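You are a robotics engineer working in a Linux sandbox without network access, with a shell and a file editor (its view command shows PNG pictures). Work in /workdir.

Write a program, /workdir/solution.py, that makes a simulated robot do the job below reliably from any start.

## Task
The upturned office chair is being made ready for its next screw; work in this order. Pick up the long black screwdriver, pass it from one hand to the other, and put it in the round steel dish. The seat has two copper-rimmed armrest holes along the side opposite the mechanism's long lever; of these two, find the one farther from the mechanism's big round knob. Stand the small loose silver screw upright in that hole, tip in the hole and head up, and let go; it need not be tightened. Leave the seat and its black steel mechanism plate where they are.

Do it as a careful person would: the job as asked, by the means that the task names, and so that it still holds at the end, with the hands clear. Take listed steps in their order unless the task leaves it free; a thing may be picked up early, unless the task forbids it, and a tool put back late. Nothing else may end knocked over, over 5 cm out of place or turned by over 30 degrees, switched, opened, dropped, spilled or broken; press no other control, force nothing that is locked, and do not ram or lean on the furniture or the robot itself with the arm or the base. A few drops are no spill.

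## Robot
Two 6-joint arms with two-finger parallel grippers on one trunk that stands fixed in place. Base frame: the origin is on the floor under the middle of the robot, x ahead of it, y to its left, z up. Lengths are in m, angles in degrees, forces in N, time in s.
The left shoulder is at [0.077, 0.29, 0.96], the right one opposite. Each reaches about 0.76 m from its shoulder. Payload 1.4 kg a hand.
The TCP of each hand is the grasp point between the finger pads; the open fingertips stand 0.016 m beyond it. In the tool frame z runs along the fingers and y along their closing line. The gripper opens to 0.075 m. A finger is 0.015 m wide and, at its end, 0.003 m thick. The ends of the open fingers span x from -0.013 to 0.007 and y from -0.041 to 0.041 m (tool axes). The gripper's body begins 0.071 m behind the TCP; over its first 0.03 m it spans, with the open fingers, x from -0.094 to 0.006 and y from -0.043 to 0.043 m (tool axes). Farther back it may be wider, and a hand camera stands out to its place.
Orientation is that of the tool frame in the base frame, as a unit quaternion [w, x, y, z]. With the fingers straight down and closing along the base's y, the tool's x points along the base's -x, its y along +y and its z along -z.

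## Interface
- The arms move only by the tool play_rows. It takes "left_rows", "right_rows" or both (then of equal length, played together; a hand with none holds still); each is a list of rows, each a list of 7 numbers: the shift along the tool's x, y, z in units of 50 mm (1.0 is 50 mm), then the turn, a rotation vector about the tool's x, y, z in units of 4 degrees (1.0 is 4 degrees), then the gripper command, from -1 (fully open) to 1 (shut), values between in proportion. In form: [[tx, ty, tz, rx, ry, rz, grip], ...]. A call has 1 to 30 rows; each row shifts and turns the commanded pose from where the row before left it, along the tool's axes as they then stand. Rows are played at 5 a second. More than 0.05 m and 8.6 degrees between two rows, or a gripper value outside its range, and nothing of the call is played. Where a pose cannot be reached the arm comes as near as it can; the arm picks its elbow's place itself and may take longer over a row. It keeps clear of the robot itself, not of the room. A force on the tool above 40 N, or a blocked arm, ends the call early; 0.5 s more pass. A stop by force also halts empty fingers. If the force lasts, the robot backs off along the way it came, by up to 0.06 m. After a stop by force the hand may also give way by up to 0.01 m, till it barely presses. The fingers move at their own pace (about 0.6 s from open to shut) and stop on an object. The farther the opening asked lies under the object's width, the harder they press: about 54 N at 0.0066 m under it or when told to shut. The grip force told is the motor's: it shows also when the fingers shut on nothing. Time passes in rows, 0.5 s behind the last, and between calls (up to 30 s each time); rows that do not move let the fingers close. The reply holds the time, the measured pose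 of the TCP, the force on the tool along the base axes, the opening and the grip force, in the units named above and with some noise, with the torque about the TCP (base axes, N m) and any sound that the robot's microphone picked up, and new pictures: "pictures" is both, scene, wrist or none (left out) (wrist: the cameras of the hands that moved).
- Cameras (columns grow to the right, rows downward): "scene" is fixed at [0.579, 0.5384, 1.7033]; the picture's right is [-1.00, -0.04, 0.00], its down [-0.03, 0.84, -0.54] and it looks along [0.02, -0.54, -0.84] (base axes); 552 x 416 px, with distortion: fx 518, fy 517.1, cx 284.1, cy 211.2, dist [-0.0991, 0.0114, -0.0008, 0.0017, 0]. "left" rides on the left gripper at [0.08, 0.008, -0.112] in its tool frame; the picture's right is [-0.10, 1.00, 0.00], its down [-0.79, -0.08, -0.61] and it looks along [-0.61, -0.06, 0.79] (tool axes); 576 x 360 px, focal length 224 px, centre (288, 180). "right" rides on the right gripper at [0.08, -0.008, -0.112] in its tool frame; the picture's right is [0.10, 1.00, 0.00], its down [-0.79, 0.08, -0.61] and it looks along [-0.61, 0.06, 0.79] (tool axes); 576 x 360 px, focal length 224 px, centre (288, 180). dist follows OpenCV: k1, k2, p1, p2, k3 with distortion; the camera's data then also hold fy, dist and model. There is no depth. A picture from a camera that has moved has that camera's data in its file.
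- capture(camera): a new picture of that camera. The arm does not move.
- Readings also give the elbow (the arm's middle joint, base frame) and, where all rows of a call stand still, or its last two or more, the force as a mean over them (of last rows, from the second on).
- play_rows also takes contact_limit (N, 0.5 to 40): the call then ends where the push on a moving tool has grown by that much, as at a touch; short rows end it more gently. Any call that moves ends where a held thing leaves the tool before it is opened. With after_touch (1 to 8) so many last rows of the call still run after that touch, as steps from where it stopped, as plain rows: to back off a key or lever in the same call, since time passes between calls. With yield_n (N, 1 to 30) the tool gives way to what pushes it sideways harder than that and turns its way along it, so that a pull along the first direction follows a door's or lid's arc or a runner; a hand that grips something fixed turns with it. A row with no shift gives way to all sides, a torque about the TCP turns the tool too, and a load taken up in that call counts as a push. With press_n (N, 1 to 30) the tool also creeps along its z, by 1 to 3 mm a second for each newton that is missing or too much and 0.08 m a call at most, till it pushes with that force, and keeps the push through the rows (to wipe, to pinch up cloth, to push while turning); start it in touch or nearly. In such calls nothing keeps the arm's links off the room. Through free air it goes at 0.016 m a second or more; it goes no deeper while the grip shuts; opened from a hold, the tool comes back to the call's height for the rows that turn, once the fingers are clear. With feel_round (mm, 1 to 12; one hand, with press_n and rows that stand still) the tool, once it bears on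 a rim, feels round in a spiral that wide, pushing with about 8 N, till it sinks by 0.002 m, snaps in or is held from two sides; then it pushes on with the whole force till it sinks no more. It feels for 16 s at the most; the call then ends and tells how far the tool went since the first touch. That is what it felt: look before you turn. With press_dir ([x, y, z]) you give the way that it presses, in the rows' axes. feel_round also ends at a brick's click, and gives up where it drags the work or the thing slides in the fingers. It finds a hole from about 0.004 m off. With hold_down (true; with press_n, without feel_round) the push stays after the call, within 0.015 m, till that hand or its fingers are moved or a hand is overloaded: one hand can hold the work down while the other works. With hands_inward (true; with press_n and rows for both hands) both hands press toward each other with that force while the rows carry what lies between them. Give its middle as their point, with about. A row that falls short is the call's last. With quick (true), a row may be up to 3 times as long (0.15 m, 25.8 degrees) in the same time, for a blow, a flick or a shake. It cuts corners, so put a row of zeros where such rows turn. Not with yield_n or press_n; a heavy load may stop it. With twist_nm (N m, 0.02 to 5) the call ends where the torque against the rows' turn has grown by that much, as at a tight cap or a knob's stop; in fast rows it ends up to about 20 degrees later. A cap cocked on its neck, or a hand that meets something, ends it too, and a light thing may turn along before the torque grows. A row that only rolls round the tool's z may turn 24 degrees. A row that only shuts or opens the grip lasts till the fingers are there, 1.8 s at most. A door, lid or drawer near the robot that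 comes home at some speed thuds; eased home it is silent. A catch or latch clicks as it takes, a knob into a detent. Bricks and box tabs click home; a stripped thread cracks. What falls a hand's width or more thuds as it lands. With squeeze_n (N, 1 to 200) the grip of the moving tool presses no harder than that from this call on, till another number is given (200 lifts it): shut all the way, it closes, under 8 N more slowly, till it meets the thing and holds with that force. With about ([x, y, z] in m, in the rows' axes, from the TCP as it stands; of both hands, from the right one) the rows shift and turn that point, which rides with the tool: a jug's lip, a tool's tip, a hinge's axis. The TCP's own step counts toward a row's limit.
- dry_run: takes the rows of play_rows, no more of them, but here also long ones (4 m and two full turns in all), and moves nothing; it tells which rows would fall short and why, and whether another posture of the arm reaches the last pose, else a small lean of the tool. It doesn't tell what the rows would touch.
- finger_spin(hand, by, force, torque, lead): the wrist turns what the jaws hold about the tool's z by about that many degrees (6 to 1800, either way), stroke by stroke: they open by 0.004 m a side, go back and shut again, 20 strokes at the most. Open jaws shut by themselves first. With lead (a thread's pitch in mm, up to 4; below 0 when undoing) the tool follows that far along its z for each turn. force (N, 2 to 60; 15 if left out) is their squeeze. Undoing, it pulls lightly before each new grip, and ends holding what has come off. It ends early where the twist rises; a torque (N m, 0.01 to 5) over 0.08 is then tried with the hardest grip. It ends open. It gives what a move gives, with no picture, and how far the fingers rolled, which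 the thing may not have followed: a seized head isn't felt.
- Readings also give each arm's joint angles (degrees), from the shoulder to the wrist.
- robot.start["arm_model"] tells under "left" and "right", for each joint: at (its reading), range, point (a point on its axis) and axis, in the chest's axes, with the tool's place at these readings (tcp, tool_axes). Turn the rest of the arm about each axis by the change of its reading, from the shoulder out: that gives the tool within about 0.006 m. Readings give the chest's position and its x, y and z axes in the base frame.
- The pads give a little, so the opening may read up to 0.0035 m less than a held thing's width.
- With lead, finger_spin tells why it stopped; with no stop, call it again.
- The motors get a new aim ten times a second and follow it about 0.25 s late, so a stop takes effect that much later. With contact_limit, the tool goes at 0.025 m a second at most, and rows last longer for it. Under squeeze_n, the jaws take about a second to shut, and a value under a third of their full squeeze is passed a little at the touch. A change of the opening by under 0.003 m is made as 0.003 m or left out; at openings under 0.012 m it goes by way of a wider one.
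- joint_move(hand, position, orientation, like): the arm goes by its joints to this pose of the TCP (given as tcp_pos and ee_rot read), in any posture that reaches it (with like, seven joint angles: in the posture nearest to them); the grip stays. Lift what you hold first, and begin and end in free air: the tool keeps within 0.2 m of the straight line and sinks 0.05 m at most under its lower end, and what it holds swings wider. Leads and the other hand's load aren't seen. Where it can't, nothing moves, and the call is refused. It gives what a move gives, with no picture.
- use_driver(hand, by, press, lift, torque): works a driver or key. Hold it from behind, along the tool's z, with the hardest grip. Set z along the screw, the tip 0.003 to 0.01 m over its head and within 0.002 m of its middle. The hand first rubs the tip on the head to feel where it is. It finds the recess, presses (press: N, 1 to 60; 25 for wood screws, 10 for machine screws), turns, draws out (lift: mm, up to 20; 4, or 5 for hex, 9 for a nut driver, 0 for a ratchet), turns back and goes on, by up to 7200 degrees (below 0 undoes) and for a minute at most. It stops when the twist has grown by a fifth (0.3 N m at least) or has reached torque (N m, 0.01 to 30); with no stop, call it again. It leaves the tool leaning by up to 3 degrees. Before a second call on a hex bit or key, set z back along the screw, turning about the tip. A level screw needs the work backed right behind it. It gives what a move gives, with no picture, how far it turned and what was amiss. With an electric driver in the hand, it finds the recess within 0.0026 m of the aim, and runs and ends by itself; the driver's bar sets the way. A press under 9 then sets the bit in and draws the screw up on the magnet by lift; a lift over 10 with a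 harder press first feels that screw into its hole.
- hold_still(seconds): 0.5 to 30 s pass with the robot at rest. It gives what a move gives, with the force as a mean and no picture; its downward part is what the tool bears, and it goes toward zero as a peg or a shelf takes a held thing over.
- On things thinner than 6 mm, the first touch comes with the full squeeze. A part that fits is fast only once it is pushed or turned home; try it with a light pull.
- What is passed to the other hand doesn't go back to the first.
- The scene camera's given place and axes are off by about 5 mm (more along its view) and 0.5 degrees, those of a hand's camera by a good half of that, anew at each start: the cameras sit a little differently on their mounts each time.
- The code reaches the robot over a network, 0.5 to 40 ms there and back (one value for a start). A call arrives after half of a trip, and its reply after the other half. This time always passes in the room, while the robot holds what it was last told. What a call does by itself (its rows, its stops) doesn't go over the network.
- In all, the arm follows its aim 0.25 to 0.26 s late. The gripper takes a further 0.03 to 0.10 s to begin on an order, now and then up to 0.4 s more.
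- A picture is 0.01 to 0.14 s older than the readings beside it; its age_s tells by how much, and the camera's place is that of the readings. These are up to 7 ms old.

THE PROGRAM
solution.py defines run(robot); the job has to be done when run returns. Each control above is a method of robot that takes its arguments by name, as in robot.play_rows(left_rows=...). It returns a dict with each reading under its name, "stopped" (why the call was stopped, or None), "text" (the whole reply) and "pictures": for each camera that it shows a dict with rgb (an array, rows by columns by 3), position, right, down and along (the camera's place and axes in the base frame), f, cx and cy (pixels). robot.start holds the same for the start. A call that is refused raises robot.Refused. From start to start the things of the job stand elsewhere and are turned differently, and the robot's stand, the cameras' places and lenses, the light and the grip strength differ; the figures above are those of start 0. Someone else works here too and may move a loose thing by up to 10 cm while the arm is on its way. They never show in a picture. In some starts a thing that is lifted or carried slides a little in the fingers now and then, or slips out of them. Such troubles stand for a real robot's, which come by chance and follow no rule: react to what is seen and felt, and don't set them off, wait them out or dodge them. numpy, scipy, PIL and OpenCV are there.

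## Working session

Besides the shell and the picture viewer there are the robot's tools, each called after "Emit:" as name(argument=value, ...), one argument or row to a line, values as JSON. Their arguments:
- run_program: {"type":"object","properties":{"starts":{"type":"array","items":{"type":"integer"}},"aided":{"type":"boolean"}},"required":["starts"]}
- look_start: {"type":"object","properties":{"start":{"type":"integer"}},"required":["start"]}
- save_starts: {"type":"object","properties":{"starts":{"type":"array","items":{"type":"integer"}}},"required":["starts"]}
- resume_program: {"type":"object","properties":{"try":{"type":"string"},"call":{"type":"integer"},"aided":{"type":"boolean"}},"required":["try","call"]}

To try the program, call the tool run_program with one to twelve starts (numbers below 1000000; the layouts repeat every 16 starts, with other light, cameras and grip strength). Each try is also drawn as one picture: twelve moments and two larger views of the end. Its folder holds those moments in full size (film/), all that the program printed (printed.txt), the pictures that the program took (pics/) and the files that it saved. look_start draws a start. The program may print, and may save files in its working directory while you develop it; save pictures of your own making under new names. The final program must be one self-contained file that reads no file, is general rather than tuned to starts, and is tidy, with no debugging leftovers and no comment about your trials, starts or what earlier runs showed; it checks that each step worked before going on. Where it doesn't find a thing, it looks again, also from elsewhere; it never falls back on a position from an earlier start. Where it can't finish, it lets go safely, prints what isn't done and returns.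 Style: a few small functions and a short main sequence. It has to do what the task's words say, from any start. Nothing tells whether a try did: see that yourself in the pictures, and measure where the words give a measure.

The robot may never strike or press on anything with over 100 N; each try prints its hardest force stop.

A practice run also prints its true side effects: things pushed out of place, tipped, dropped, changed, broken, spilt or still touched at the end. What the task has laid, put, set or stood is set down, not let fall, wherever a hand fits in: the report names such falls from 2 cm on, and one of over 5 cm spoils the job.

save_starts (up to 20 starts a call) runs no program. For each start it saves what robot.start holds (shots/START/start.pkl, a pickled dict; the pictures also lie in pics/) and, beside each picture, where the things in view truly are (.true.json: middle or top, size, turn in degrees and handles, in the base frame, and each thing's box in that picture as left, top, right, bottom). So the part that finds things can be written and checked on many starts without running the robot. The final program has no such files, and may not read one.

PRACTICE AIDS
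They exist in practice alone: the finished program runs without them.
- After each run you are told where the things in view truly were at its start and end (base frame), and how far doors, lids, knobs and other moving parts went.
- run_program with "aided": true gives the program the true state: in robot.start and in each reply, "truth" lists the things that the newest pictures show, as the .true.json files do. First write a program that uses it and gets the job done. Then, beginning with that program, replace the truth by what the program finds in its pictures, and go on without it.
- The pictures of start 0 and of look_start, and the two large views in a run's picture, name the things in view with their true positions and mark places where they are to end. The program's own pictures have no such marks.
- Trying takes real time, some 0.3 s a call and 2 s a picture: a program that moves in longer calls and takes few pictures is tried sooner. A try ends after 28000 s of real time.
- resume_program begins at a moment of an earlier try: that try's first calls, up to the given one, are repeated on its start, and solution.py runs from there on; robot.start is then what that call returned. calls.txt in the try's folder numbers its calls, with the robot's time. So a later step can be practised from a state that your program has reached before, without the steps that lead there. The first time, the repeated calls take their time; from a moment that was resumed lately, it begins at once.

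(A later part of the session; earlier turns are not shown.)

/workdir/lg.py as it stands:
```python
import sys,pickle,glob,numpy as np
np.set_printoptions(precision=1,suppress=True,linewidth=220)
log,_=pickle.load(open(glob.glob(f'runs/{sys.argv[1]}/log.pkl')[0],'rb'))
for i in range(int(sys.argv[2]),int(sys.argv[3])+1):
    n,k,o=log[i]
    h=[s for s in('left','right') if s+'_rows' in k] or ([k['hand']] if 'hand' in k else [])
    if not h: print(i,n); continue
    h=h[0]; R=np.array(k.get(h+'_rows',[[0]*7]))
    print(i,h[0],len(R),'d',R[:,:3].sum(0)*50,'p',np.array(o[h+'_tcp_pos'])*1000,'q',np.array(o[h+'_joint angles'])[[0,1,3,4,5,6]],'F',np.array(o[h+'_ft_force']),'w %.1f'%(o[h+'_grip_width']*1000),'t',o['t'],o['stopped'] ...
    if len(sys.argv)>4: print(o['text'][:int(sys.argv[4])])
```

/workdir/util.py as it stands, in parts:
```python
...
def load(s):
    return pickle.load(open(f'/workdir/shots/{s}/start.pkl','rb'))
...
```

Emit:
run_program(
  starts=[0,2,3,4,6,7,10,11],
  aided=true,
)

```text
start 0: the program ran to its end; ended at 501 s after 361 calls; force stops 0; side effects: none; picture: runs/024_start0/film.png
truly, at the start (base frame, m): black screwdriver middle [0.651, -0.13, 0.831], turned -84.0 degrees; screw dish middle [0.641, 0.18, 0.772], turned 173.0 degrees; loose screw middle [0.676, 0.017, 0.83], turned -132.0 degrees; chair seat middle [0.793, -0.18, 0.788], turned -90.0 degrees; chair mechanism middle [0.786, -0.169, 0.84], turned -90.0 degrees; castor socket middle [0.438, -0.116, 1.229], turned to -0.0 degrees (shut 0.0, open 360.0)
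truly, at the end (base frame, m): black screwdriver middle [0.599, 0.196, 0.792], turned -9.0 degrees; screw dish middle [0.641, 0.18, 0.772], turned 173.0 degrees; loose screw middle [0.602, -0.083, 0.826], turned -153.0 degrees; leverless-side knobless-end armrest nut middle [0.6, -0.082, 0.819], turned -90.0 degrees; chair seat middle [0.793, -0.18, 0.788], turned -90.0 degrees; chair mechanism middle [0.786, -0.169, 0.84], turned -90.0 degrees; leverless-side knob-end plate screw middle [0.711, -0.274, 0.824], turned 90.0 degrees; tilt tension knob middle [0.783, -0.247, 0.912], turned to 720.0 degrees (shut 0.0, open 1800.0); leatherette sheet middle [0.803, 0.374, 0.75], its own corners [[0.531, 0.55, 0.738], [0.579, 0.182, 0.75], [1.06, 0.192, 0.75], [1.08, 0.57, 0.75]], 100% lying open; cream curtain cloth middle [0.813, 0.55, 0.751], its own corners [[0.551, 0.75, 0.714], [0.544, 0.379, 0.744], [1.069, 0.39, 0.751], [1.093, 0.755, 0.75]], 99% lying open; castor socket middle [0.438, -0.116, 1.228], turned to -0.0 degrees (shut 0.0, open 360.0); tilt housing middle [0.785, -0.188, 0.877], turned to -0.0 degrees (shut 0.0, open 12.0)
truly, parts that move: castor socket turns from 0 (shut) to 360 (open) degrees: -0 at the start, -0 to -0 on the way, -0 at the end; tilt tension knob turns from 0 (shut) to 1800 (open) degrees: 720 at the start, 720 to 720 on the way, 720 at the end; tilt housing turns from 0 (shut) to 12 (open) degrees: -0 at the start, -0 to -0 on the way, -0 at the end; gas lift slides from 0 (shut) to 100 (open) mm: 70 at the start, 69.8 to 70 on the way, 69.8 at the end; castor socket turns from 0 (shut) to 360 (open) degrees: -0 at the start, -0 to -0 on the way, -0 at the end; star base turns from 0 (shut) to 360 (open) degrees: 40 at the start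, 40 to 40 on the way, 40 at the end; castor socket turns from 0 (shut) to 360 (open) degrees: -0 at the start, -0 to -0 on the way, -0 at the end; height lever turns from 0 (shut) to 7 (open) degrees: -0 at the start, -0 to -0 on the way, -0 at the end

start 2: the program ran to its end; ended at 847 s after 582 calls; force stops 2, the hardest at 40 N; side effects: none; picture: runs/024_start2/film.png
truly, at the start (base frame, m): black screwdriver middle [0.651, -0.23, 0.831], turned -84.0 degrees; screw dish middle [0.726, 0.078, 0.772], turned 82.0 degrees; loose screw middle [0.679, -0.084, 0.83], turned -67.0 degrees; chair seat middle [0.793, -0.28, 0.788], turned -90.0 degrees; chair mechanism middle [0.786, -0.269, 0.84], turned -90.0 degrees; castor socket middle [0.438, -0.216, 1.229], turned to -0.0 degrees (shut 0.0, open 360.0)
truly, at the end (base frame, m): black screwdriver middle [0.697, 0.093, 0.79], turned -15.0 degrees; screw dish middle [0.728, 0.079, 0.772], turned 82.0 degrees; loose screw middle [0.685, -0.073, 0.825], turned -43.0 degrees; leverless-side knobless-end armrest nut middle [0.599, -0.182, 0.819], turned -90.0 degrees; chair seat middle [0.793, -0.28, 0.788], turned -90.0 degrees; chair mechanism middle [0.786, -0.269, 0.84], turned -90.0 degrees; leverless-side knob-end plate screw middle [0.711, -0.374, 0.824], turned 95.0 degrees; tilt tension knob middle [0.783, -0.347, 0.912], turned to 720.0 degrees (shut 0.0, open 1800.0); castor socket middle [0.438, -0.216, 1.228], turned to -0.0 degrees (shut 0.0, open 360.0); tilt housing middle [0.785, -0.288, 0.877], turned to -0.0 degrees (shut 0.0, open 12.0); leverless-side knobless-end plate screw middle [0.711, -0.164, 0.824], turned 90.0 degrees; cream curtain cloth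 middle [0.813, 0.45, 0.751], its own corners [[0.551, 0.65, 0.714], [0.544, 0.279, 0.744], [1.069, 0.29, 0.751], [1.093, 0.654, 0.75]], 99% lying open; gas lift middle [0.783, -0.261, 1.113], slid to 0.0692 (shut 0.0, open 0.1); tilt lock middle [0.836, -0.262, 0.852], slid to 0.0 (shut 0.0, open 0.012); leatherette sheet middle [0.803, 0.274, 0.75], its own corners [[0.532, 0.45, 0.738], [0.579, 0.082, 0.751], [1.06, 0.092, 0.75], [1.08, 0.47, 0.75]], 100% lying open
truly, parts that move: castor socket turns from 0 (shut) to 360 (open) degrees: -0 at the start, -0 to -0 on the way, -0 at the end; tilt tension knob turns from 0 (shut) to 1800 (open) degrees: 720 at the start, 720 to 720 on the way, 720 at the end; tilt housing turns from 0 (shut) to 12 (open) degrees: -0 at the start, -0 to -0 on the way, -0 at the end; gas lift slides from 0 (shut) to 100 (open) mm: 70 at the start, 69.2 to 70 on the way, 69.2 at the end; tilt lock slides from 0 (shut) to 12 (open) mm: 0 at the start, 0 to 0 on the way, 0 at the end; castor socket turns from 0 (shut) to 360 (open) degrees: -0 at the start, -0 to -0 on the way, -0 at the end; star base turns from 0 (shut) to 360 (open) degrees: 40 at the start, 40 to 40 on the way, 40 at the end; castor socket turns from 0 (shut) to 360 (open) degrees: -0 at the start, -0 to -0 on the way, -0 at the end
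STOP call 65 play_rows stopped in row 4 (right hand): the held thing left the tool; the commanded pose is now the measured one
STOP call 97 play_rows stopped in row 13 (right hand): the force on the tool passed its limit at 40 N (the readings are from after the stop); the commanded pose is now the measured one
STOP call 99 play_rows stopped in row 6 (right hand): the force on the tool passed its limit at 40 N (the readings are from after the stop); the commanded pose is now the measured one
STOP call 101 play_rows stopped in row 6 (right hand): the held thing left the tool; the commanded pose is now the measured one
STOP call 504 play_rows stopped in row 17 (right hand): the arm was blocked (hand on something outside); the commanded pose is now the measured one

start 3: the program ran to its end; ended at 226 s after 142 calls; force stops 0; side effects: none; picture: runs/024_start3/film.png
truly, at the start (base frame, m): black screwdriver middle [0.651, -0.23, 0.831], turned -84.0 degrees; screw dish middle [0.676, 0.076, 0.772], turned 8.0 degrees; loose screw middle [0.708, -0.069, 0.83], turned -165.0 degrees; chair seat middle [0.793, -0.28, 0.788], turned -90.0 degrees; chair mechanism middle [0.786, -0.269, 0.84], turned -90.0 degrees; castor socket middle [0.438, -0.216, 1.229], turned to -0.0 degrees (shut 0.0, open 360.0)
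truly, at the end (base frame, m): black screwdriver middle [0.638, 0.093, 0.792], turned -18.0 degrees; screw dish middle [0.676, 0.076, 0.772], turned 8.0 degrees; loose screw middle [0.599, -0.182, 0.826], turned 175.0 degrees; leverless-side knobless-end armrest nut middle [0.599, -0.182, 0.819], turned -90.0 degrees; chair seat middle [0.793, -0.28, 0.788], turned -90.0 degrees; chair mechanism middle [0.786, -0.269, 0.84], turned -90.0 degrees; leverless-side knob-end plate screw middle [0.711, -0.374, 0.824], turned 90.0 degrees; castor socket middle [0.438, -0.216, 1.229], turned to -0.0 degrees (shut 0.0, open 360.0); tilt tension knob middle [0.783, -0.347, 0.912], turned to 720.0 degrees (shut 0.0, open 1800.0); tilt housing middle [0.785, -0.288, 0.877], turned to -0.0 degrees (shut 0.0, open 12.0); leverless-side knobless-end plate screw middle [0.711, -0.164, 0.824], turned 90.0 degrees; cream curtain cloth middle [0.813, 0.45, 0.751], its own corners [[0.551, 0.65, 0.714], [0.544, 0.279, 0.744], [1.069, 0.29, 0.751], [1.093, 0.654, 0.75]], 99% lying open; gas lift middle [0.783, -0.261, 1.113], slid to 0.0699 (shut 0.0, open 0.1); leatherette sheet middle [0.803, 0.274, 0.75], its own corners [[0.532, 0.45, 0.738], [0.579, 0.082, 0.751], [1.06, 0.092, 0.75], [1.08, 0.47, 0.75]], 100% lying open
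truly, parts that move: castor socket turns from 0 (shut) to 360 (open) degrees: -0 at the start, -0 to -0 on the way, -0 at the end; tilt tension knob turns from 0 (shut) to 1800 (open) degrees: 720 at the start, 720 to 720 on the way, 720 at the end; tilt housing turns from 0 (shut) to 12 (open) degrees: -0 at the start, -0 to -0 on the way, -0 at the end; gas lift slides from 0 (shut) to 100 (open) mm: 70 at the start, 69.9 to 70 on the way, 69.9 at the end; castor socket turns from 0 (shut) to 360 (open) degrees: -0 at the start, -0 to -0 on the way, -0 at the end; tilt lock slides from 0 (shut) to 12 (open) mm: 0 at the start, 0 to 0 on the way, 0 at the end; castor socket turns from 0 (shut) to 360 (open) degrees: -0 at the start, -0 to -0 on the way, -0 at the end; star base turns from 0 (shut) to 360 (open) degrees: 40 at the start, 40 to 40 on the way, 40 at the end

start 4: the program ran to its end; ended at 158 s after 87 calls; force stops 0; side effects: none; picture: runs/024_start4/film.png
truly, at the start (base frame, m): black screwdriver middle [0.601, -0.08, 0.831], turned -84.0 degrees; screw dish middle [0.636, 0.219, 0.772], turned 1.0 degrees; loose screw middle [0.535, 0.015, 0.83], turned 164.0 degrees; chair seat middle [0.743, -0.13, 0.788], turned -90.0 degrees; chair mechanism middle [0.736, -0.119, 0.84], turned -90.0 degrees; castor socket middle [0.388, -0.066, 1.229], turned to -0.0 degrees (shut 0.0, open 360.0); castor socket middle [0.583, -0.425, 1.229], turned to -0.0 degrees (shut 0.0, open 360.0); leverless-side knobless-end plate screw middle [0.661, -0.014, 0.824], turned 90.0 degrees; castor socket middle [0.67, 0.231, 1.229], turned to -0.0 degrees (shut 0.0, open 360.0)
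truly, at the end (base frame, m): black screwdriver middle [0.597, 0.226, 0.791], turned -8.0 degrees; screw dish middle [0.636, 0.219, 0.771], turned 0.0 degrees; loose screw middle [0.549, -0.032, 0.826], turned 161.0 degrees; leverless-side knobless-end armrest nut middle [0.55, -0.032, 0.819], turned -90.0 degrees; chair seat middle [0.743, -0.13, 0.788], turned -90.0 degrees; chair mechanism middle [0.736, -0.119, 0.84], turned -90.0 degrees; leverless-side knob-end plate screw middle [0.661, -0.224, 0.824], turned 90.0 degrees; castor socket middle [0.583, -0.425, 1.229], turned to -0.0 degrees (shut 0.0, open 360.0); leatherette sheet middle [0.753, 0.424, 0.75], its own corners [[0.481, 0.6, 0.738], [0.529, 0.232, 0.751], [1.01, 0.242, 0.75], [1.03, 0.62, 0.75]], 100% lying open; tilt tension knob middle [0.733, -0.197, 0.912], turned to 720.0 degrees (shut 0.0, open 1800.0); cream curtain cloth middle [0.763, 0.6, 0.751], its own corners [[0.501, 0.8, 0.714], [0.494, 0.429, 0.744], [1.019, 0.44, 0.751], [1.043, 0.804, 0.75]], 99% lying open; tilt housing middle [0.735, -0.138, 0.877], turned to -0.0 degrees (shut 0.0, open 12.0); castor socket middle [0.67, 0.231, 1.229], turned to -0.0 degrees (shut 0.0, open 360.0); lever-side knob-end plate screw middle [0.811, -0.224, 0.818], turned -91.0 degrees
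truly, parts that move: castor socket turns from 0 (shut) to 360 (open) degrees: -0 at the start, -0 to -0 on the way, -0 at the end; castor socket turns from 0 (shut) to 360 (open) degrees: -0 at the start, -0 to -0 on the way, -0 at the end; castor socket turns from 0 (shut) to 360 (open) degrees: -0 at the start, -0 to -0 on the way, -0 at the end; tilt tension knob turns from 0 (shut) to 1800 (open) degrees: 720 at the start, 720 to 720 on the way, 720 at the end; tilt housing turns from 0 (shut) to 12 (open) degrees: -0 at the start, -0 to -0 on the way, -0 at the end; tilt lock slides from 0 (shut) to 12 (open) mm: 0 at the start, 0 to 0 on the way, 0 at the end; gas lift slides from 0 (shut) to 100 (open) mm: 70 at the start, 70 to 70 on the way, 70 at the end; star base turns from 0 (shut) to 360 (open) degrees: 40 at the start, 40 to 40 on the way, 40 at the end

start 6: the program ran to its end; ended at 739 s after 534 calls; force stops 0; side effects: none; picture: runs/024_start6/film.png
truly, at the start (base frame, m): black screwdriver middle [0.601, -0.28, 0.831], turned -84.0 degrees; screw dish middle [0.65, 0.02, 0.772], turned -90.0 degrees; loose screw middle [0.639, -0.135, 0.83], turned -2.0 degrees; chair seat middle [0.743, -0.33, 0.788], turned -90.0 degrees; chair mechanism middle [0.736, -0.319, 0.84], turned -90.0 degrees; castor socket middle [0.388, -0.266, 1.229], turned to -0.0 degrees (shut 0.0, open 360.0)
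truly, at the end (base frame, m): black screwdriver middle [0.615, 0.04, 0.792], turned -24.0 degrees; screw dish middle [0.651, 0.02, 0.772], turned -90.0 degrees; loose screw middle [0.647, -0.126, 0.825], turned -27.0 degrees; leverless-side knobless-end armrest nut middle [0.549, -0.232, 0.819], turned -90.0 degrees; chair seat middle [0.743, -0.33, 0.788], turned -90.0 degrees; chair mechanism middle [0.736, -0.319, 0.84], turned -90.0 degrees; leverless-side knob-end plate screw middle [0.661, -0.424, 0.824], turned 89.0 degrees; tilt tension knob middle [0.733, -0.397, 0.912], turned to 720.0 degrees (shut 0.0, open 1800.0); tilt housing middle [0.735, -0.338, 0.877], turned to -0.0 degrees (shut 0.0, open 12.0); leverless-side knobless-end plate screw middle [0.661, -0.214, 0.824], turned 90.0 degrees; castor socket middle [0.388, -0.264, 1.228], turned to -0.0 degrees (shut 0.0, open 360.0); cream curtain cloth middle [0.763, 0.4, 0.751], its own corners [[0.501, 0.6, 0.714], [0.494, 0.229, 0.744], [1.019, 0.24, 0.751], [1.043, 0.604, 0.75]], 99% lying open; gas lift middle [0.733, -0.311, 1.113], slid to 0.0694 (shut 0.0, open 0.1); tilt lock middle [0.786, -0.312, 0.852], slid to 0.0 (shut 0.0, open 0.012); lever-side knob-end plate screw middle [0.811, -0.424, 0.818], turned -91.0 degrees; leatherette sheet middle [0.753, 0.224, 0.75], its own corners [[0.482, 0.4, 0.738], [0.529, 0.032, 0.751], [1.01, 0.042, 0.75], [1.03, 0.42, 0.75]], 100% lying open
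truly, parts that move: castor socket turns from 0 (shut) to 360 (open) degrees: -0 at the start, -0 to -0 on the way, -0 at the end; tilt tension knob turns from 0 (shut) to 1800 (open) degrees: 720 at the start, 720 to 720 on the way, 720 at the end; tilt housing turns from 0 (shut) to 12 (open) degrees: -0 at the start, -0 to -0 on the way, -0 at the end; gas lift slides from 0 (shut) to 100 (open) mm: 70 at the start, 69.4 to 70 on the way, 69.4 at the end; tilt lock slides from 0 (shut) to 12 (open) mm: 0 at the start, 0 to 0 on the way, 0 at the end; star base turns from 0 (shut) to 360 (open) degrees: 40 at the start, 39.8 to 40 on the way, 39.8 at the end; castor socket turns from 0 (shut) to 360 (open) degrees: -0 at the start, -0 to -0 on the way, -0 at the end; castor socket turns from 0 (shut) to 360 (open) degrees: -0 at the start, -0 to -0 on the way, -0 at the end
STOP call 75 play_rows stopped in row 10 (right hand): the held thing left the tool; the commanded pose is now the measured one

start 7: the program ran to its end; ended at 154 s after 85 calls; force stops 0; side effects: none; picture: runs/024_start7/film.png
truly, at the start (base frame, m): black screwdriver middle [0.601, -0.23, 0.831], turned -84.0 degrees; screw dish middle [0.65, 0.07, 0.772], turned -90.0 degrees; loose screw middle [0.66, -0.079, 0.83], turned -141.0 degrees; chair seat middle [0.743, -0.28, 0.788], turned -90.0 degrees; chair mechanism middle [0.736, -0.269, 0.84], turned -90.0 degrees; castor socket middle [0.388, -0.216, 1.229], turned to -0.0 degrees (shut 0.0, open 360.0); castor socket middle [0.583, -0.575, 1.229], turned to -0.0 degrees (shut 0.0, open 360.0)
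truly, at the end (base frame, m): black screwdriver middle [0.614, 0.084, 0.791], turned -22.0 degrees; screw dish middle [0.65, 0.07, 0.772], turned -90.0 degrees; loose screw middle [0.55, -0.182, 0.826], turned -151.0 degrees; leverless-side knobless-end armrest nut middle [0.55, -0.182, 0.819], turned -90.0 degrees; chair seat middle [0.743, -0.28, 0.788], turned -90.0 degrees; chair mechanism middle [0.736, -0.269, 0.84], turned -90.0 degrees; leverless-side knob-end plate screw middle [0.661, -0.374, 0.824], turned 90.0 degrees; tilt tension knob middle [0.733, -0.347, 0.912], turned to 720.0 degrees (shut 0.0, open 1800.0); tilt housing middle [0.735, -0.288, 0.877], turned to -0.0 degrees (shut 0.0, open 12.0); castor socket middle [0.583, -0.575, 1.229], turned to -0.0 degrees (shut 0.0, open 360.0); castor socket middle [0.388, -0.216, 1.229], turned to -0.0 degrees (shut 0.0, open 360.0); leverless-side knobless-end plate screw middle [0.661, -0.164, 0.824], turned 90.0 degrees; cream curtain cloth middle [0.763, 0.45, 0.751], its own corners [[0.501, 0.65, 0.714], [0.494, 0.279, 0.744], [1.019, 0.29, 0.751], [1.043, 0.654, 0.75]], 99% lying open; gas lift middle [0.733, -0.261, 1.113], slid to 0.07 (shut 0.0, open 0.1); tilt lock middle [0.786, -0.262, 0.852], slid to 0.0 (shut 0.0, open 0.012); leatherette sheet middle [0.753, 0.274, 0.75], its own corners [[0.482, 0.45, 0.738], [0.529, 0.082, 0.751], [1.01, 0.092, 0.75], [1.03, 0.47, 0.75]], 100% lying open
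truly, parts that move: castor socket turns from 0 (shut) to 360 (open) degrees: -0 at the start, -0 to -0 on the way, -0 at the end; castor socket turns from 0 (shut) to 360 (open) degrees: -0 at the start, -0 to -0 on the way, -0 at the end; tilt tension knob turns from 0 (shut) to 1800 (open) degrees: 720 at the start, 720 to 720 on the way, 720 at the end; tilt housing turns from 0 (shut) to 12 (open) degrees: -0 at the start, -0 to -0 on the way, -0 at the end; gas lift slides from 0 (shut) to 100 (open) mm: 70 at the start, 70 to 70 on the way, 70 at the end; tilt lock slides from 0 (shut) to 12 (open) mm: 0 at the start, 0 to 0 on the way, 0 at the end; star base turns from 0 (shut) to 360 (open) degrees: 40 at the start, 40 to 40 on the way, 40 at the end; castor socket turns from 0 (shut) to 360 (open) degrees: -0 at the start, -0 to -0 on the way, -0 at the end

start 10: the program ran to its end; ended at 111 s after 52 calls; force stops 0; side effects: screwdriver was dropped, not set down; black screwdriver was let fall 6 cm into its place; picture: runs/024_start10/film.png
truly, at the start (base frame, m): black screwdriver middle [0.651, -0.18, 0.831], turned -84.0 degrees; screw dish middle [0.654, 0.133, 0.772], turned -7.0 degrees; loose screw middle [0.595, -0.182, 0.83], turned -50.0 degrees; chair seat middle [0.793, -0.23, 0.788], turned -90.0 degrees; chair mechanism middle [0.786, -0.219, 0.84], turned -90.0 degrees; castor socket middle [0.438, -0.166, 1.229], turned to -0.0 degrees (shut 0.0, open 360.0)
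truly, at the end (base frame, m): black screwdriver middle [0.693, -0.115, 0.837], turned -71.0 degrees; screw dish middle [0.654, 0.133, 0.772], turned -7.0 degrees; loose screw middle [0.595, -0.182, 0.83], turned -50.0 degrees; leverless-side knobless-end armrest nut middle [0.599, -0.132, 0.819], turned -90.0 degrees; chair seat middle [0.793, -0.23, 0.788], turned -90.0 degrees; chair mechanism middle [0.786, -0.219, 0.84], turned -90.0 degrees; leverless-side knobless-end plate screw middle [0.711, -0.114, 0.824], turned 90.0 degrees; tilt housing middle [0.785, -0.238, 0.877], turned to -0.0 degrees (shut 0.0, open 12.0); tilt lock middle [0.836, -0.212, 0.852], slid to 0.0 (shut 0.0, open 0.012); tilt tension knob middle [0.783, -0.297, 0.912], turned to 720.0 degrees (shut 0.0, open 1800.0); lever-side knobless-end plate screw middle [0.861, -0.114, 0.818], turned -91.0 degrees; gas lift middle [0.783, -0.211, 1.113], slid to 0.07 (shut 0.0, open 0.1); star base middle [0.783, -0.211, 1.192], turned to 40.0 degrees (shut 0.0, open 360.0); castor socket middle [0.438, -0.166, 1.229], turned to -0.0 degrees (shut 0.0, open 360.0); height lever middle [1.007, -0.238, 0.852], turned to -0.0 degrees (shut 0.0, open 7.0); castor socket middle [0.72, 0.131, 1.229], turned to -0.0 degrees (shut 0.0, open 360.0)
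truly, parts that move: castor socket turns from 0 (shut) to 360 (open) degrees: -0 at the start, -0 to -0 on the way, -0 at the end; tilt tension knob turns from 0 (shut) to 1800 (open) degrees: 720 at the start, 720 to 720 on the way, 720 at the end; tilt housing turns from 0 (shut) to 12 (open) degrees: -0 at the start, -0 to -0 on the way, -0 at the end; tilt lock slides from 0 (shut) to 12 (open) mm: 0 at the start, 0 to 0 on the way, 0 at the end; gas lift slides from 0 (shut) to 100 (open) mm: 70 at the start, 70 to 70 on the way, 70 at the end; castor socket turns from 0 (shut) to 360 (open) degrees: -0 at the start, -0 to -0 on the way, -0 at the end; star base turns from 0 (shut) to 360 (open) degrees: 40 at the start, 40 to 40 on the way, 40 at the end; castor socket turns from 0 (shut) to 360 (open) degrees: -0 at the start, -0 to -0 on the way, -0 at the end
STOP call 21 play_rows stopped in row 5 (right hand): the held thing left the tool; the commanded pose is now the measured one
STOP call 41 play_rows stopped in row 7 (right hand): the held thing left the tool; the commanded pose is now the measured one
Not done: hand over

start 11: the program ran to its end; ended at 200 s after 107 calls; force stops 0; side effects: none; picture: runs/024_start11/film.png
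truly, at the start (base frame, m): black screwdriver middle [0.601, -0.18, 0.831], turned -84.0 degrees; screw dish middle [0.66, 0.135, 0.772], turned -105.0 degrees; loose screw middle [0.695, -0.012, 0.83], turned -51.0 degrees; chair seat middle [0.743, -0.23, 0.788], turned -90.0 degrees; chair mechanism middle [0.736, -0.219, 0.84], turned -90.0 degrees; castor socket middle [0.388, -0.166, 1.229], turned to -0.0 degrees (shut 0.0, open 360.0)
truly, at the end (base frame, m): black screwdriver middle [0.626, 0.146, 0.791], turned -13.0 degrees; screw dish middle [0.66, 0.135, 0.772], turned -105.0 degrees; loose screw middle [0.549, -0.132, 0.826], turned -60.0 degrees; chair seat middle [0.743, -0.23, 0.788], turned -90.0 degrees; chair mechanism middle [0.736, -0.219, 0.84], turned -90.0 degrees; leverless-side knob-end plate screw middle [0.661, -0.324, 0.824], turned 90.0 degrees; tilt tension knob middle [0.733, -0.297, 0.912], turned to 720.0 degrees (shut 0.0, open 1800.0); tilt housing middle [0.735, -0.238, 0.877], turned to -0.0 degrees (shut 0.0, open 12.0); cream curtain cloth middle [0.763, 0.5, 0.751], its own corners [[0.501, 0.7, 0.714], [0.494, 0.329, 0.744], [1.019, 0.34, 0.751], [1.043, 0.704, 0.75]], 99% lying open; leatherette sheet middle [0.753, 0.324, 0.75], its own corners [[0.482, 0.5, 0.738], [0.529, 0.132, 0.751], [1.01, 0.142, 0.75], [1.03, 0.52, 0.75]], 100% lying open; castor socket middle [0.388, -0.166, 1.229], turned to -0.0 degrees (shut 0.0, open 360.0); leverless-side knobless-end plate screw middle [0.661, -0.114, 0.824], turned 90.0 degrees; gas lift middle [0.733, -0.211, 1.113], slid to 0.07 (shut 0.0, open 0.1); tilt lock middle [0.786, -0.212, 0.852], slid to 0.0 (shut 0.0, open 0.012)
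truly, parts that move: castor socket turns from 0 (shut) to 360 (open) degrees: -0 at the start, -0 to -0 on the way, -0 at the end; tilt tension knob turns from 0 (shut) to 1800 (open) degrees: 720 at the start, 720 to 720 on the way, 720 at the end; tilt housing turns from 0 (shut) to 12 (open) degrees: -0 at the start, -0 to -0 on the way, -0 at the end; gas lift slides from 0 (shut) to 100 (open) mm: 70 at the start, 70 to 70 on the way, 70 at the end; tilt lock slides from 0 (shut) to 12 (open) mm: 0 at the start, 0 to 0 on the way, 0 at the end; castor socket turns from 0 (shut) to 360 (open) degrees: -0 at the start, -0 to -0 on the way, -0 at the end; star base turns from 0 (shut) to 360 (open) degrees: 40 at the start, 40 to 40 on the way, 40 at the end; castor socket turns from 0 (shut) to 360 (open) degrees: -0 at the start, -0 to -0 on the way, -0 at the end
```

```bash
cd /workdir && ls runs | tail -9 && for s in 2 6 10; do echo "== $s"; cut -c1-330 runs/024_start$s/notes.txt | head -40; done
```

```text
023_start8
024_start0
024_start10
024_start11
024_start2
024_start3
024_start4
024_start6
024_start7
== 2
[2] right mount [-1.5  0.6 -4.8] [0.97, 0.97]
[4] left mount [-0.9 -0.2 -1.2] [0.99, 0.96]
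[10] screw 2.61 [0.98, 0.98, 0.65] [11, 10] err [ 0.2 -0.9  0.3] tilt 0
[10] driver 2.29 [0.8, 0.81, 0.68] err [-1.2  2.7 -0.2] tilt 5
[11] pick spin -28 lean 5 merit -0.64
[13] refit 0.68 err [-0.1  0.4 -0.2] tilt 5
[15] refit 0.59 err [-1.   0.3 -0.2] tilt 5
[17] refit 0.58 err [-0.5 -0.2 -0.2] tilt 5
[19] gripped 0.0328 [ 50.1   6.6 -11.9]
[20] handover [-0.149, 0.161, 0.06] [126.  -0. -74.   0.] [-0.2]
[22] in giver 0.49 4 err [-1.4 -1.2 -0.3] tilt 40
[24] for taker 0.59 14 err [ 0.8 -0.8  1.9] tilt 40
[33] taker width 0.0043 [158.4   6.2  -1.3]
[37] dish 0.85 err [-1.2 -0.2  0. ] tilt 1
[40] dish 0.84 4 err [ 2.6 -1.2  0. ] tilt 1
[40] held err [ 2.6  0.1 15.3] tilt 39
[45] down [1.6 0.1 3.4] err [-0.6  1.4  3.6] tilt 27
[48] laid err [-4.5 -3.9  1.5] tilt 8
[53] screw 1.22 [0.37, 0.39, 0.46] [10, 10] err [  26.4 -298.9    5.3] tilt 77
[55] left merit -100.68 tilt 66 [-46. -42.]
[55] right merit -0.14 tilt 50 [-6.7 11.8]
[57] refit 0.65 0 err [  28.1 -301.1    5.3] tilt 77
[59] refit 0.80 0 err [  28.1 -302.8    6.3] tilt 77
[62] at [15.5  0.6  0.1] elbow 59
[64] gripped 0.0109 [12.3  0.  19.8]
[65] SHORT []
[70] screw 1.49 [0.6, 0.49, 0.4] [13, 12] err [ 26.3 -90.1   5.3] tilt 77
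[72] left merit -100.68 tilt 66 [-35.6 -42. ]
[72] right merit -0.77 tilt 52 [11.4 11.8]
[74] refit 0.41 6 err [ 26.5 -89.9   5.3] tilt 77
[76] refit 0.32 3 err [ 27.  -92.2   6. ] tilt 77
[78] right TIGHT [-13.3  -9.   -4.7  -0.3   4.    8.3  12.7  17.   21.3  25.7  30.   34.4  37.2  36.5  36.5  42.4  41.8  41.6  42.6  39.6  36.7  33.9  31.1  28.4  25.8  23.2  20.7  18.2]
[81] screw 0.91 [0.14, 0.52, 0.25] [14, 10] err [ 174.6 -226.5    5.3] tilt 77
[82] SHORT ['row 6 (row 6: the arm would meet the other arm; short by 0.017 m and 2.0 degrees)']
[86] screw 1.60 [0.33, 0.82, 0.45] [12, 12] err [  26.5 -300.6    5.3] tilt 77
[88] left merit -100.67 tilt 66 [-46.1 -42. ]
[88] right merit -0.72 tilt 50 [-6.9 11.8]
[90] refit 0.67 0 err [  27.2 -299.4    5.3] tilt 77
[92] refit 0.79 0 err [  27.3 -299.9    6.5] tilt 77
[93] at [16.7 -0.2 -0.6] elbow 59
== 6
[2] right mount [-0.4  0.2 -4.8] [0.98, 0.94]
[4] left mount [ 2.3 -1.4 -0.8] [0.98, 0.96]
[10] screw 2.51 [0.95, 0.9, 0.65] [12, 9] err [ 0.1 -0.1  0.3] tilt 0
[10] driver 2.30 [0.81, 0.72, 0.76] err [-0.8  3.5 -0.2] tilt 5
[11] pick spin -20 lean 0 merit -0.34
[13] refit 0.73 err [-0.3  0.1 -0.2] tilt 5
[16] refit 0.64 err [-0.1 -0.9 -0.2] tilt 5
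[20] refit 0.61 err [-0.3 -1.4 -0.2] tilt 5
[22] gripped 0.0325 [ 47.8   2.3 -10.5]
[23] handover [-0.149, 0.166, 0.06] [123.  -0. -65.  -0.] [-0.2]
[26] in giver 0.55 5 err [ 3.  -1.6 -1.8] tilt 43
[28] for taker 0.61 12 err [ 1.4 -2.7  2.9] tilt 43
[33] taker width 0.005 [159.2   2.3   1.3]
[37] dish 0.88 err [ 0.2 -0.8  0. ] tilt 1
[40] dish 0.79 3 err [ 0.1 -0.2  0. ] tilt 1
[40] held err [ 2.8 -3.4  1.7] tilt 45
[45] down [ 1.5 -0.6  1.8] err [ 2.4 -3.2 -0.2] tilt 45
[48] laid err [ 0.6 -4.  -0.5] tilt 46
[53] screw 1.35 [0.3, 0.69, 0.36] [10, 11] err [  9.1 -87.6   5.3] tilt 77
[55] left merit -101.03 tilt 70 [-40.1 -46.7]
[55] right merit -0.04 tilt 48 [9.6 9.3]
[57] refit 0.72 5 err [  5.1 -90.1   5.3] tilt 77
[59] refit 0.30 3 err [  5.1 -90.1   7. ] tilt 77
[61] right TIGHT [-9.9 -5.8 -1.6  2.6  6.8 11.  15.3 19.5 23.7 28.  32.2 36.5 40.  39.  39.  37.9 35.7 33.5 31.4 29.3 27.3 25.3 23.5 21.6 20.  18.7 17.8 17.2]
[64] screw 1.26 [0.4, 0.5, 0.36] [12, 10] err [  17.1 -298.4    5.3] tilt 77
[66] left merit -101.03 tilt 70 [-49.7 -46.7]
[66] right merit -0.12 tilt 48 [-10.4   9.3]
[68] refit 0.61 0 err [  19.7 -300.8    5.3] tilt 77
[70] refit 0.79 0 err [  20.  -299.9    5.9] tilt 77
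[71] at [16.9  0.5  0.1] elbow 70
[73] gripped 0.0112 [11.5  0.  19.6]
[75] SHORT []
[76] held 0.01 [11.3  0.  19.4] [ 0. -0. -0.]
[78] over 7 err [ -96.1 -106.9   35.8] tilt 77
[80] over 6 err [ -98.6 -105.2   13.9] tilt 77
[85] rim -8.1
[226] missed [11.4  0.9 -8.2] [ 9.8  0.8 -8.4] [12.1  0.7 -8.3] [10.4 -0.7 -8.3] [ 8.1  0.4 -8.4] [12.5  0.3 -8.2] [ 8.1  1.4 -8.3] [11.5  2.2 -8.2] [ 9.4  1.8 -8.3] [13.5  1.  -8.1] [ 9.3  0.8 -8.3] [10.1 -0.  -8.3] [11.4 -0.9 -8.2] [ 8.1 -0.1 -8.1] [11.5  0.5 -7.9] [14.1 -0.1 -7.7] [10.2  2.3 -7.8] [ 9.2 -0.6 -8.1] [ 6.9  0.9 
[230] held 0.02 [10.9  0.2 19.2] [-0.  -0.1 -0.4]
[232] over 7 err [ -99.7 -107.9   29.6] tilt 77
[234] over 6 err [ -96.  -107.    16.6] tilt 77
== 10
[2] right mount [-3.3  1.8  0.2] [0.98, 0.96]
[4] left mount [-5.9  5.1 -1.5] [0.98, 0.94]
[10] screw 1.77 [0.66, 0.5, 0.61] [9, 8] err [115.9  69.7   0.3] tilt 0
[10] driver 2.12 [0.72, 0.9, 0.49] err [ 0.4  0.9 -0.2] tilt 5
[11] pick spin -25 lean 5 merit -0.56
[13] refit 0.69 err [-0.4  0.3 -0.2] tilt 5
[16] refit 0.59 err [-0.4 -1.3 -0.2] tilt 5
[18] refit 0.55 err [-0.9 -0.6 -0.2] tilt 5
[20] gripped 0.0334 [ 49.    5.9 -12.7]
[21] SHORT []
[25] right TIGHT [-13.5  -9.9  -6.4  -2.8   0.8   4.4   8.1  11.7  15.4  19.1  22.8  26.5  27.3  27.6  27.6  28.5  29.7  30.2  29.6  29.3  29.4  29.4  29.   28.8  28.5  28.4  28.3  22.5]
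[28] screw 1.72 [0.85, 0.97, -0.1] [9, 11] err [-1.2  0.4  0.3] tilt 0
[28] driver 1.89 [0.78, 0.67, 0.44] err [ 2.2 -0.1 -1.2] tilt 45
[29] pick spin -28 lean 0 merit -0.62
[31] refit 0.64 err [ 0.3 -0.9 -1.2] tilt 45
[33] refit 0.63 err [ 0.6 -1.8 -1.2] tilt 45
[37] refit 0.54 err [ 0.3 -2.3 -1.2] tilt 45
[39] gripped 0.0326 [ 51.3   0.7 -10.3]
[40] handover [-0.149, 0.104, 0.06] [134.  -0. -72.   0.] [-0.2]
[41] SHORT []
[43] in giver 0.07 4 err [-68.   13.7  40.9] tilt 137
[45] for taker 0.33 9 err [-68.6  12.5  43.5] tilt 137
[50] taker width 0.0 [158.4   1.5  -0.1]
```

```bash
cd /workdir && cat > tt.py <<'E'
import sys,pickle,glob,numpy as np
# tt.py run name [a b]: truth of a thing along the calls
log,_=pickle.load(open(glob.glob(f'runs/{sys.argv[1]}/log.pkl')[0],'rb'))
a,b=(int(sys.argv[3]),int(sys.argv[4])) if len(sys.argv)>3 else (0,9999)
last=None
for i,(n,k,o) in enumerate(log):
    if not a<=i<=b: continue
    for t in o.get('truth') or []:
        if t['name']==sys.argv[2]:
            d=(t['centre'],t.get('tilt'),t.get('turn',t.get('yaw')))
            if d!=last: print(i,bool(o.get('pictures')),d)
            last=d
E
python3 tt.py 024_start2 "loose screw" 0 60; python3 tt.py 024_start6 "loose screw" 0 60; python3 tt.py 024_start10 "black screwdriver"; python3 lg.py 024_start10 17 42; python3 - <<'E'
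import pickle
log,_=pickle.load(open('/workdir/runs/024_start10/log.pkl','rb'))
print(log[21][2]['text']); print(log[41][2]['text']); print([t for t in log[0][2]['truth'] if 'driver' in t['name']])
E
```

```text
0 True ([0.679, -0.084, 0.83], 0, -67.0)
38 False ([0.685, -0.073, 0.825], 77, -43.0)
0 True ([0.639, -0.135, 0.83], 0, -2.0)
38 False ([0.647, -0.126, 0.825], 77, -27.0)
0 True ([0.651, -0.18, 0.831], 5, -84.0)
19 False ([0.655, -0.179, 0.832], 6, -83.0)
21 False ([0.661, -0.182, 0.832], 45, -87.0)
38 False ([0.662, -0.182, 0.832], 46, -87.0)
40 False ([0.655, -0.182, 0.865], 48, -86.0)
41 False ([0.693, -0.115, 0.837], 137, -71.0)
17 r 4 d [-1.7 -3.5 29.4] p [ 654.8 -225.8  866.3] q [ 5.3 51.2 63.7 34.  98.4 89.1] F [-7.4  0.   0.5] w 46.1 t 41.9 
18 r 1 d [ 0. -0.  0.] p [ 654.9 -225.8  866.4] q [ 5.3 51.2 63.7 34.  98.4 89.1] F [-6.9  0.3 -0.2] w 46.1 t 42.6 
19 r 3 d [  2.3   8.3 -10.9] p [ 657.3 -223.3  869.1] q [ 5.5 50.5 65.3 31.7 98.4 89.2] F [ 3.5  1.  -0.2] w 33.4 t 44.3 
20 r 4 d [0. 0. 0.] p [ 657.3 -223.3  869.1] q [ 5.5 50.5 65.3 31.7 98.4 89.2] F [ 4.  -0.5 -0.4] w 33.4 t 45.6 
21 r 5 d [ -8.9  32.2 -46.3] p [ 657.7 -224.5  919.6] q [ 5.4 48.3 57.8 40.8 98.4 89.2] F [-0.5 -0.3  0. ] w 0.0 t 47.6 stopped in row 5 (right hand): the held thing left the tool; the commanded pose is now the measured one
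22 r 4 d [0. 0. 0.] p [ 657.6 -224.4  919.6] q [ 5.4 48.3 57.9 40.8 98.4 89.2] F [-2.5  0.5 -0.6] w 49.9 t 49.3 
23 r 4 d [  0.6   4.4 -46.4] p [ 637.5 -221.4  957.3] q [ 5.9 42.3 59.7 45.1 98.5 89.5] F [ 7.3 -0.4  1. ] w 49.9 t 50.6 
24 l 27 d [ -74.2 -545.4  227.1] p [574.9 -60.7 930. ] q [34.4 48.5 59.8 20.5 87.7  0.7] F [-6.1  7.  -0.8] w 74.9 t 56.9 
25 l 1 d [0. 0. 0.] p [574.9 -60.8 930.1] q [34.4 48.5 59.8 20.5 87.7  0.7] F [-5.9  6.5 -1. ] w 74.9 t 57.6 
26 r 23 d [ 46.6 -16.6 -11.2] p [ 583.6 -142.5  934.9] q [17.3 30.  87.6 14.2 92.7  4.1] F [ 9.  -1.3 -0.7] w 49.4 t 63.1 
27 r 1 d [0. 0. 0.] p [ 583.5 -142.5  934.9] q [17.3 30.  87.6 14.2 92.7  4.1] F [ 9.5 -1.6 -1.1] w 49.4 t 63.8 
28 capture
29 l 27 d [  89.3  532.4 -248.6] p [425.4 449.6 942.2] q [-22.8  -6.8 151.7 -37.4  88.9   0.5] F [ 2.7  0.6 -0.3] w 74.9 t 71.6 
30 r 22 d [-61.7 -64.5  48.3] p [ 635.9 -219.8  928.9] q [ 4.8 40.7 70.3 34.4 94.3 90.3] F [-4.6 -0.1 -0.4] w 45.8 t 76.9 
31 r 1 d [ 0.  0. -0.] p [ 635.9 -219.9  928.8] q [ 4.8 40.7 70.2 34.4 94.3 90.3] F [-4.8 -0.3 -0.8] w 45.8 t 77.6 
32 r 4 d [ -3.7 -11.4  41.7] p [ 648.4 -226.3  887.2] q [ 4.  46.4 69.4 30.8 93.9 91.1] F [-7.6 -1.2  0.6] w 45.8 t 79.0 
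33 r 1 d [0. 0. 0.] p [ 648.5 -226.3  887.3] q [ 4.  46.4 69.4 30.8 93.9 91.1] F [-6.5  0.  -0.3] w 45.8 t 79.7 
34 r 3 d [-1.5 -0.6 23.5] p [ 660.6 -226.3  868.9] q [ 3.8 50.3 66.8 29.1 93.6 91.1] F [-6.9 -0.1 -0.6] w 45.8 t 80.9 
35 r 3 d [-2.3  1.1 -3.9] p [ 663.5 -228.6  872.3] q [ 3.5 50.3 66.4 28.9 93.4 91. ] F [1.4 1.3 1.3] w 45.8 t 82.0 
36 r 3 d [ 0.1 -4.1  2.1] p [ 660.5 -229.1  866.2] q [ 3.5 50.4 67.4 28.4 93.2 91. ] F [2.8 0.1 0.4] w 45.8 t 83.2 
37 r 1 d [0. 0. 0.] p [ 660.5 -229.2  866.2] q [ 3.5 50.4 67.4 28.4 93.2 91. ] F [3.7 0.1 0.9] w 45.8 t 83.9 
38 r 3 d [ 2.5 -6.7  8.2] p [ 661.4 -227.   864.8] q [ 3.7 51.  66.5 28.9 93.4 90.6] F [-5.4 -0.9  2. ] w 32.6 t 85.1 
39 r 4 d [0. 0. 0.] p [ 661.4 -227.   864.8] q [ 3.7 51.  66.5 28.9 93.4 90.6] F [-6.  -0.5  2.2] w 32.6 t 86.4 
40 r 5 d [ -4.1  40.5 -57.7] p [ 655.6 -228.7  900.9] q [ 3.5 49.2 60.3 38.6 93.2 90.5] F [ 0.  -0.2 -3.8] w 32.6 t 87.9 
41 r 14 d [112.6 -22.7 -40.3] p [ 672.8 -115.6  968.8] q [ 9.4 44.  71.3  9.  76.4 85.3] F [-1.6 -0.2 -0.9] w 0.0 t 91.5 stopped in row 7 (right hand): the held thing left the tool; the commanded pose is now the measured one
42 r 8 d [ -1.4 -82.6 -16. ] p [ 632.5 -139.9  907.1] q [  1.8  50.4  93.  -36.   48.6  77.5] F [ 2.1 -0.2  1.5] w 0.0 t 93.7 
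t: 47.6
left_tcp_pos: [0.424, 0.4503, 0.9431]
left_ee_rot: [0.585, -0.16, 0.787, 0.11]
left_ft_force: [0.4, -0.3, -0.7]
left_ft_torque: [0.02, 0.02, -0.01]
left_grip_width: 0.0749
left_grasp_force: 0.1
left_joint angles: [-22.8, -7.1, 0.0, 152.3, -38.3, 89.3, 0.7]
left_elbow: [0.0481, 0.2951, 1.222]
right_tcp_pos: [0.6577, -0.2245, 0.9196]
right_ee_rot: [0.244, 0.654, 0.698, 0.161]
right_ft_force: [-0.5, -0.3, 0.0]
right_ft_torque: [0.0, -0.01, 0.0]
right_grip_width: 0.0
right_grasp_force: 39.4
right_joint angles: [5.4, 48.3, 0.0, 57.8, 40.8, 98.4, 89.2]
right_elbow: [0.276, -0.2801, 1.1358]
right joints allow a turn about the tool's z of: [20.0, -60.0]
chest position: [0.0002, -0.0002, 0.9601]
chest axes: [[1.0, 0.0, 0.0], [0.0, 1.0, 0.0], [0.0, 0.0, 1.0]]
stopped in row 5 (right hand): the held thing left the tool; the commanded pose is now the measured one
t: 91.5
left_tcp_pos: [0.4249, 0.4496, 0.9418]
left_ee_rot: [0.582, -0.158, 0.791, 0.108]
left_ft_force: [-0.1, 0.4, 0.0]
left_ft_torque: [0.02, -0.03, -0.01]
left_grip_width: 0.0749
left_grasp_force: 0.1
left_joint angles: [-22.8, -6.8, 0.0, 151.8, -37.4, 89.0, 0.5]
left_elbow: [0.05, 0.2959, 1.2221]
right_tcp_pos: [0.6728, -0.1156, 0.9688]
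right_ee_rot: [0.237, 0.497, 0.727, 0.411]
right_ft_force: [-1.6, -0.2, -0.9]
right_ft_torque: [-0.01, -0.01, -0.01]
right_grip_width: 0.0
right_grasp_force: 38.6
right_joint angles: [9.4, 44.0, 0.0, 71.3, 9.0, 76.4, 85.3]
right_elbow: [0.2609, -0.2671, 1.1499]
right joints allow a turn about the tool's z of: [30.0, -200.0]
chest position: [0.0002, -0.0002, 0.9601]
chest axes: [[1.0, 0.0, 0.0], [0.0, 1.0, 0.0], [0.0, 0.0, 1.0]]
stopped in row 7 (right hand): the held thing left the tool; the commanded pose is now the measured one
[{'name': 'black screwdriver', 'centre': [0.651, -0.18, 0.831], 'size': [0.186, 0.03, 0.03], 'yaw': -84.0, 'tilt': 5, 'foot_top_z': [0.808, 0.855]}]
```

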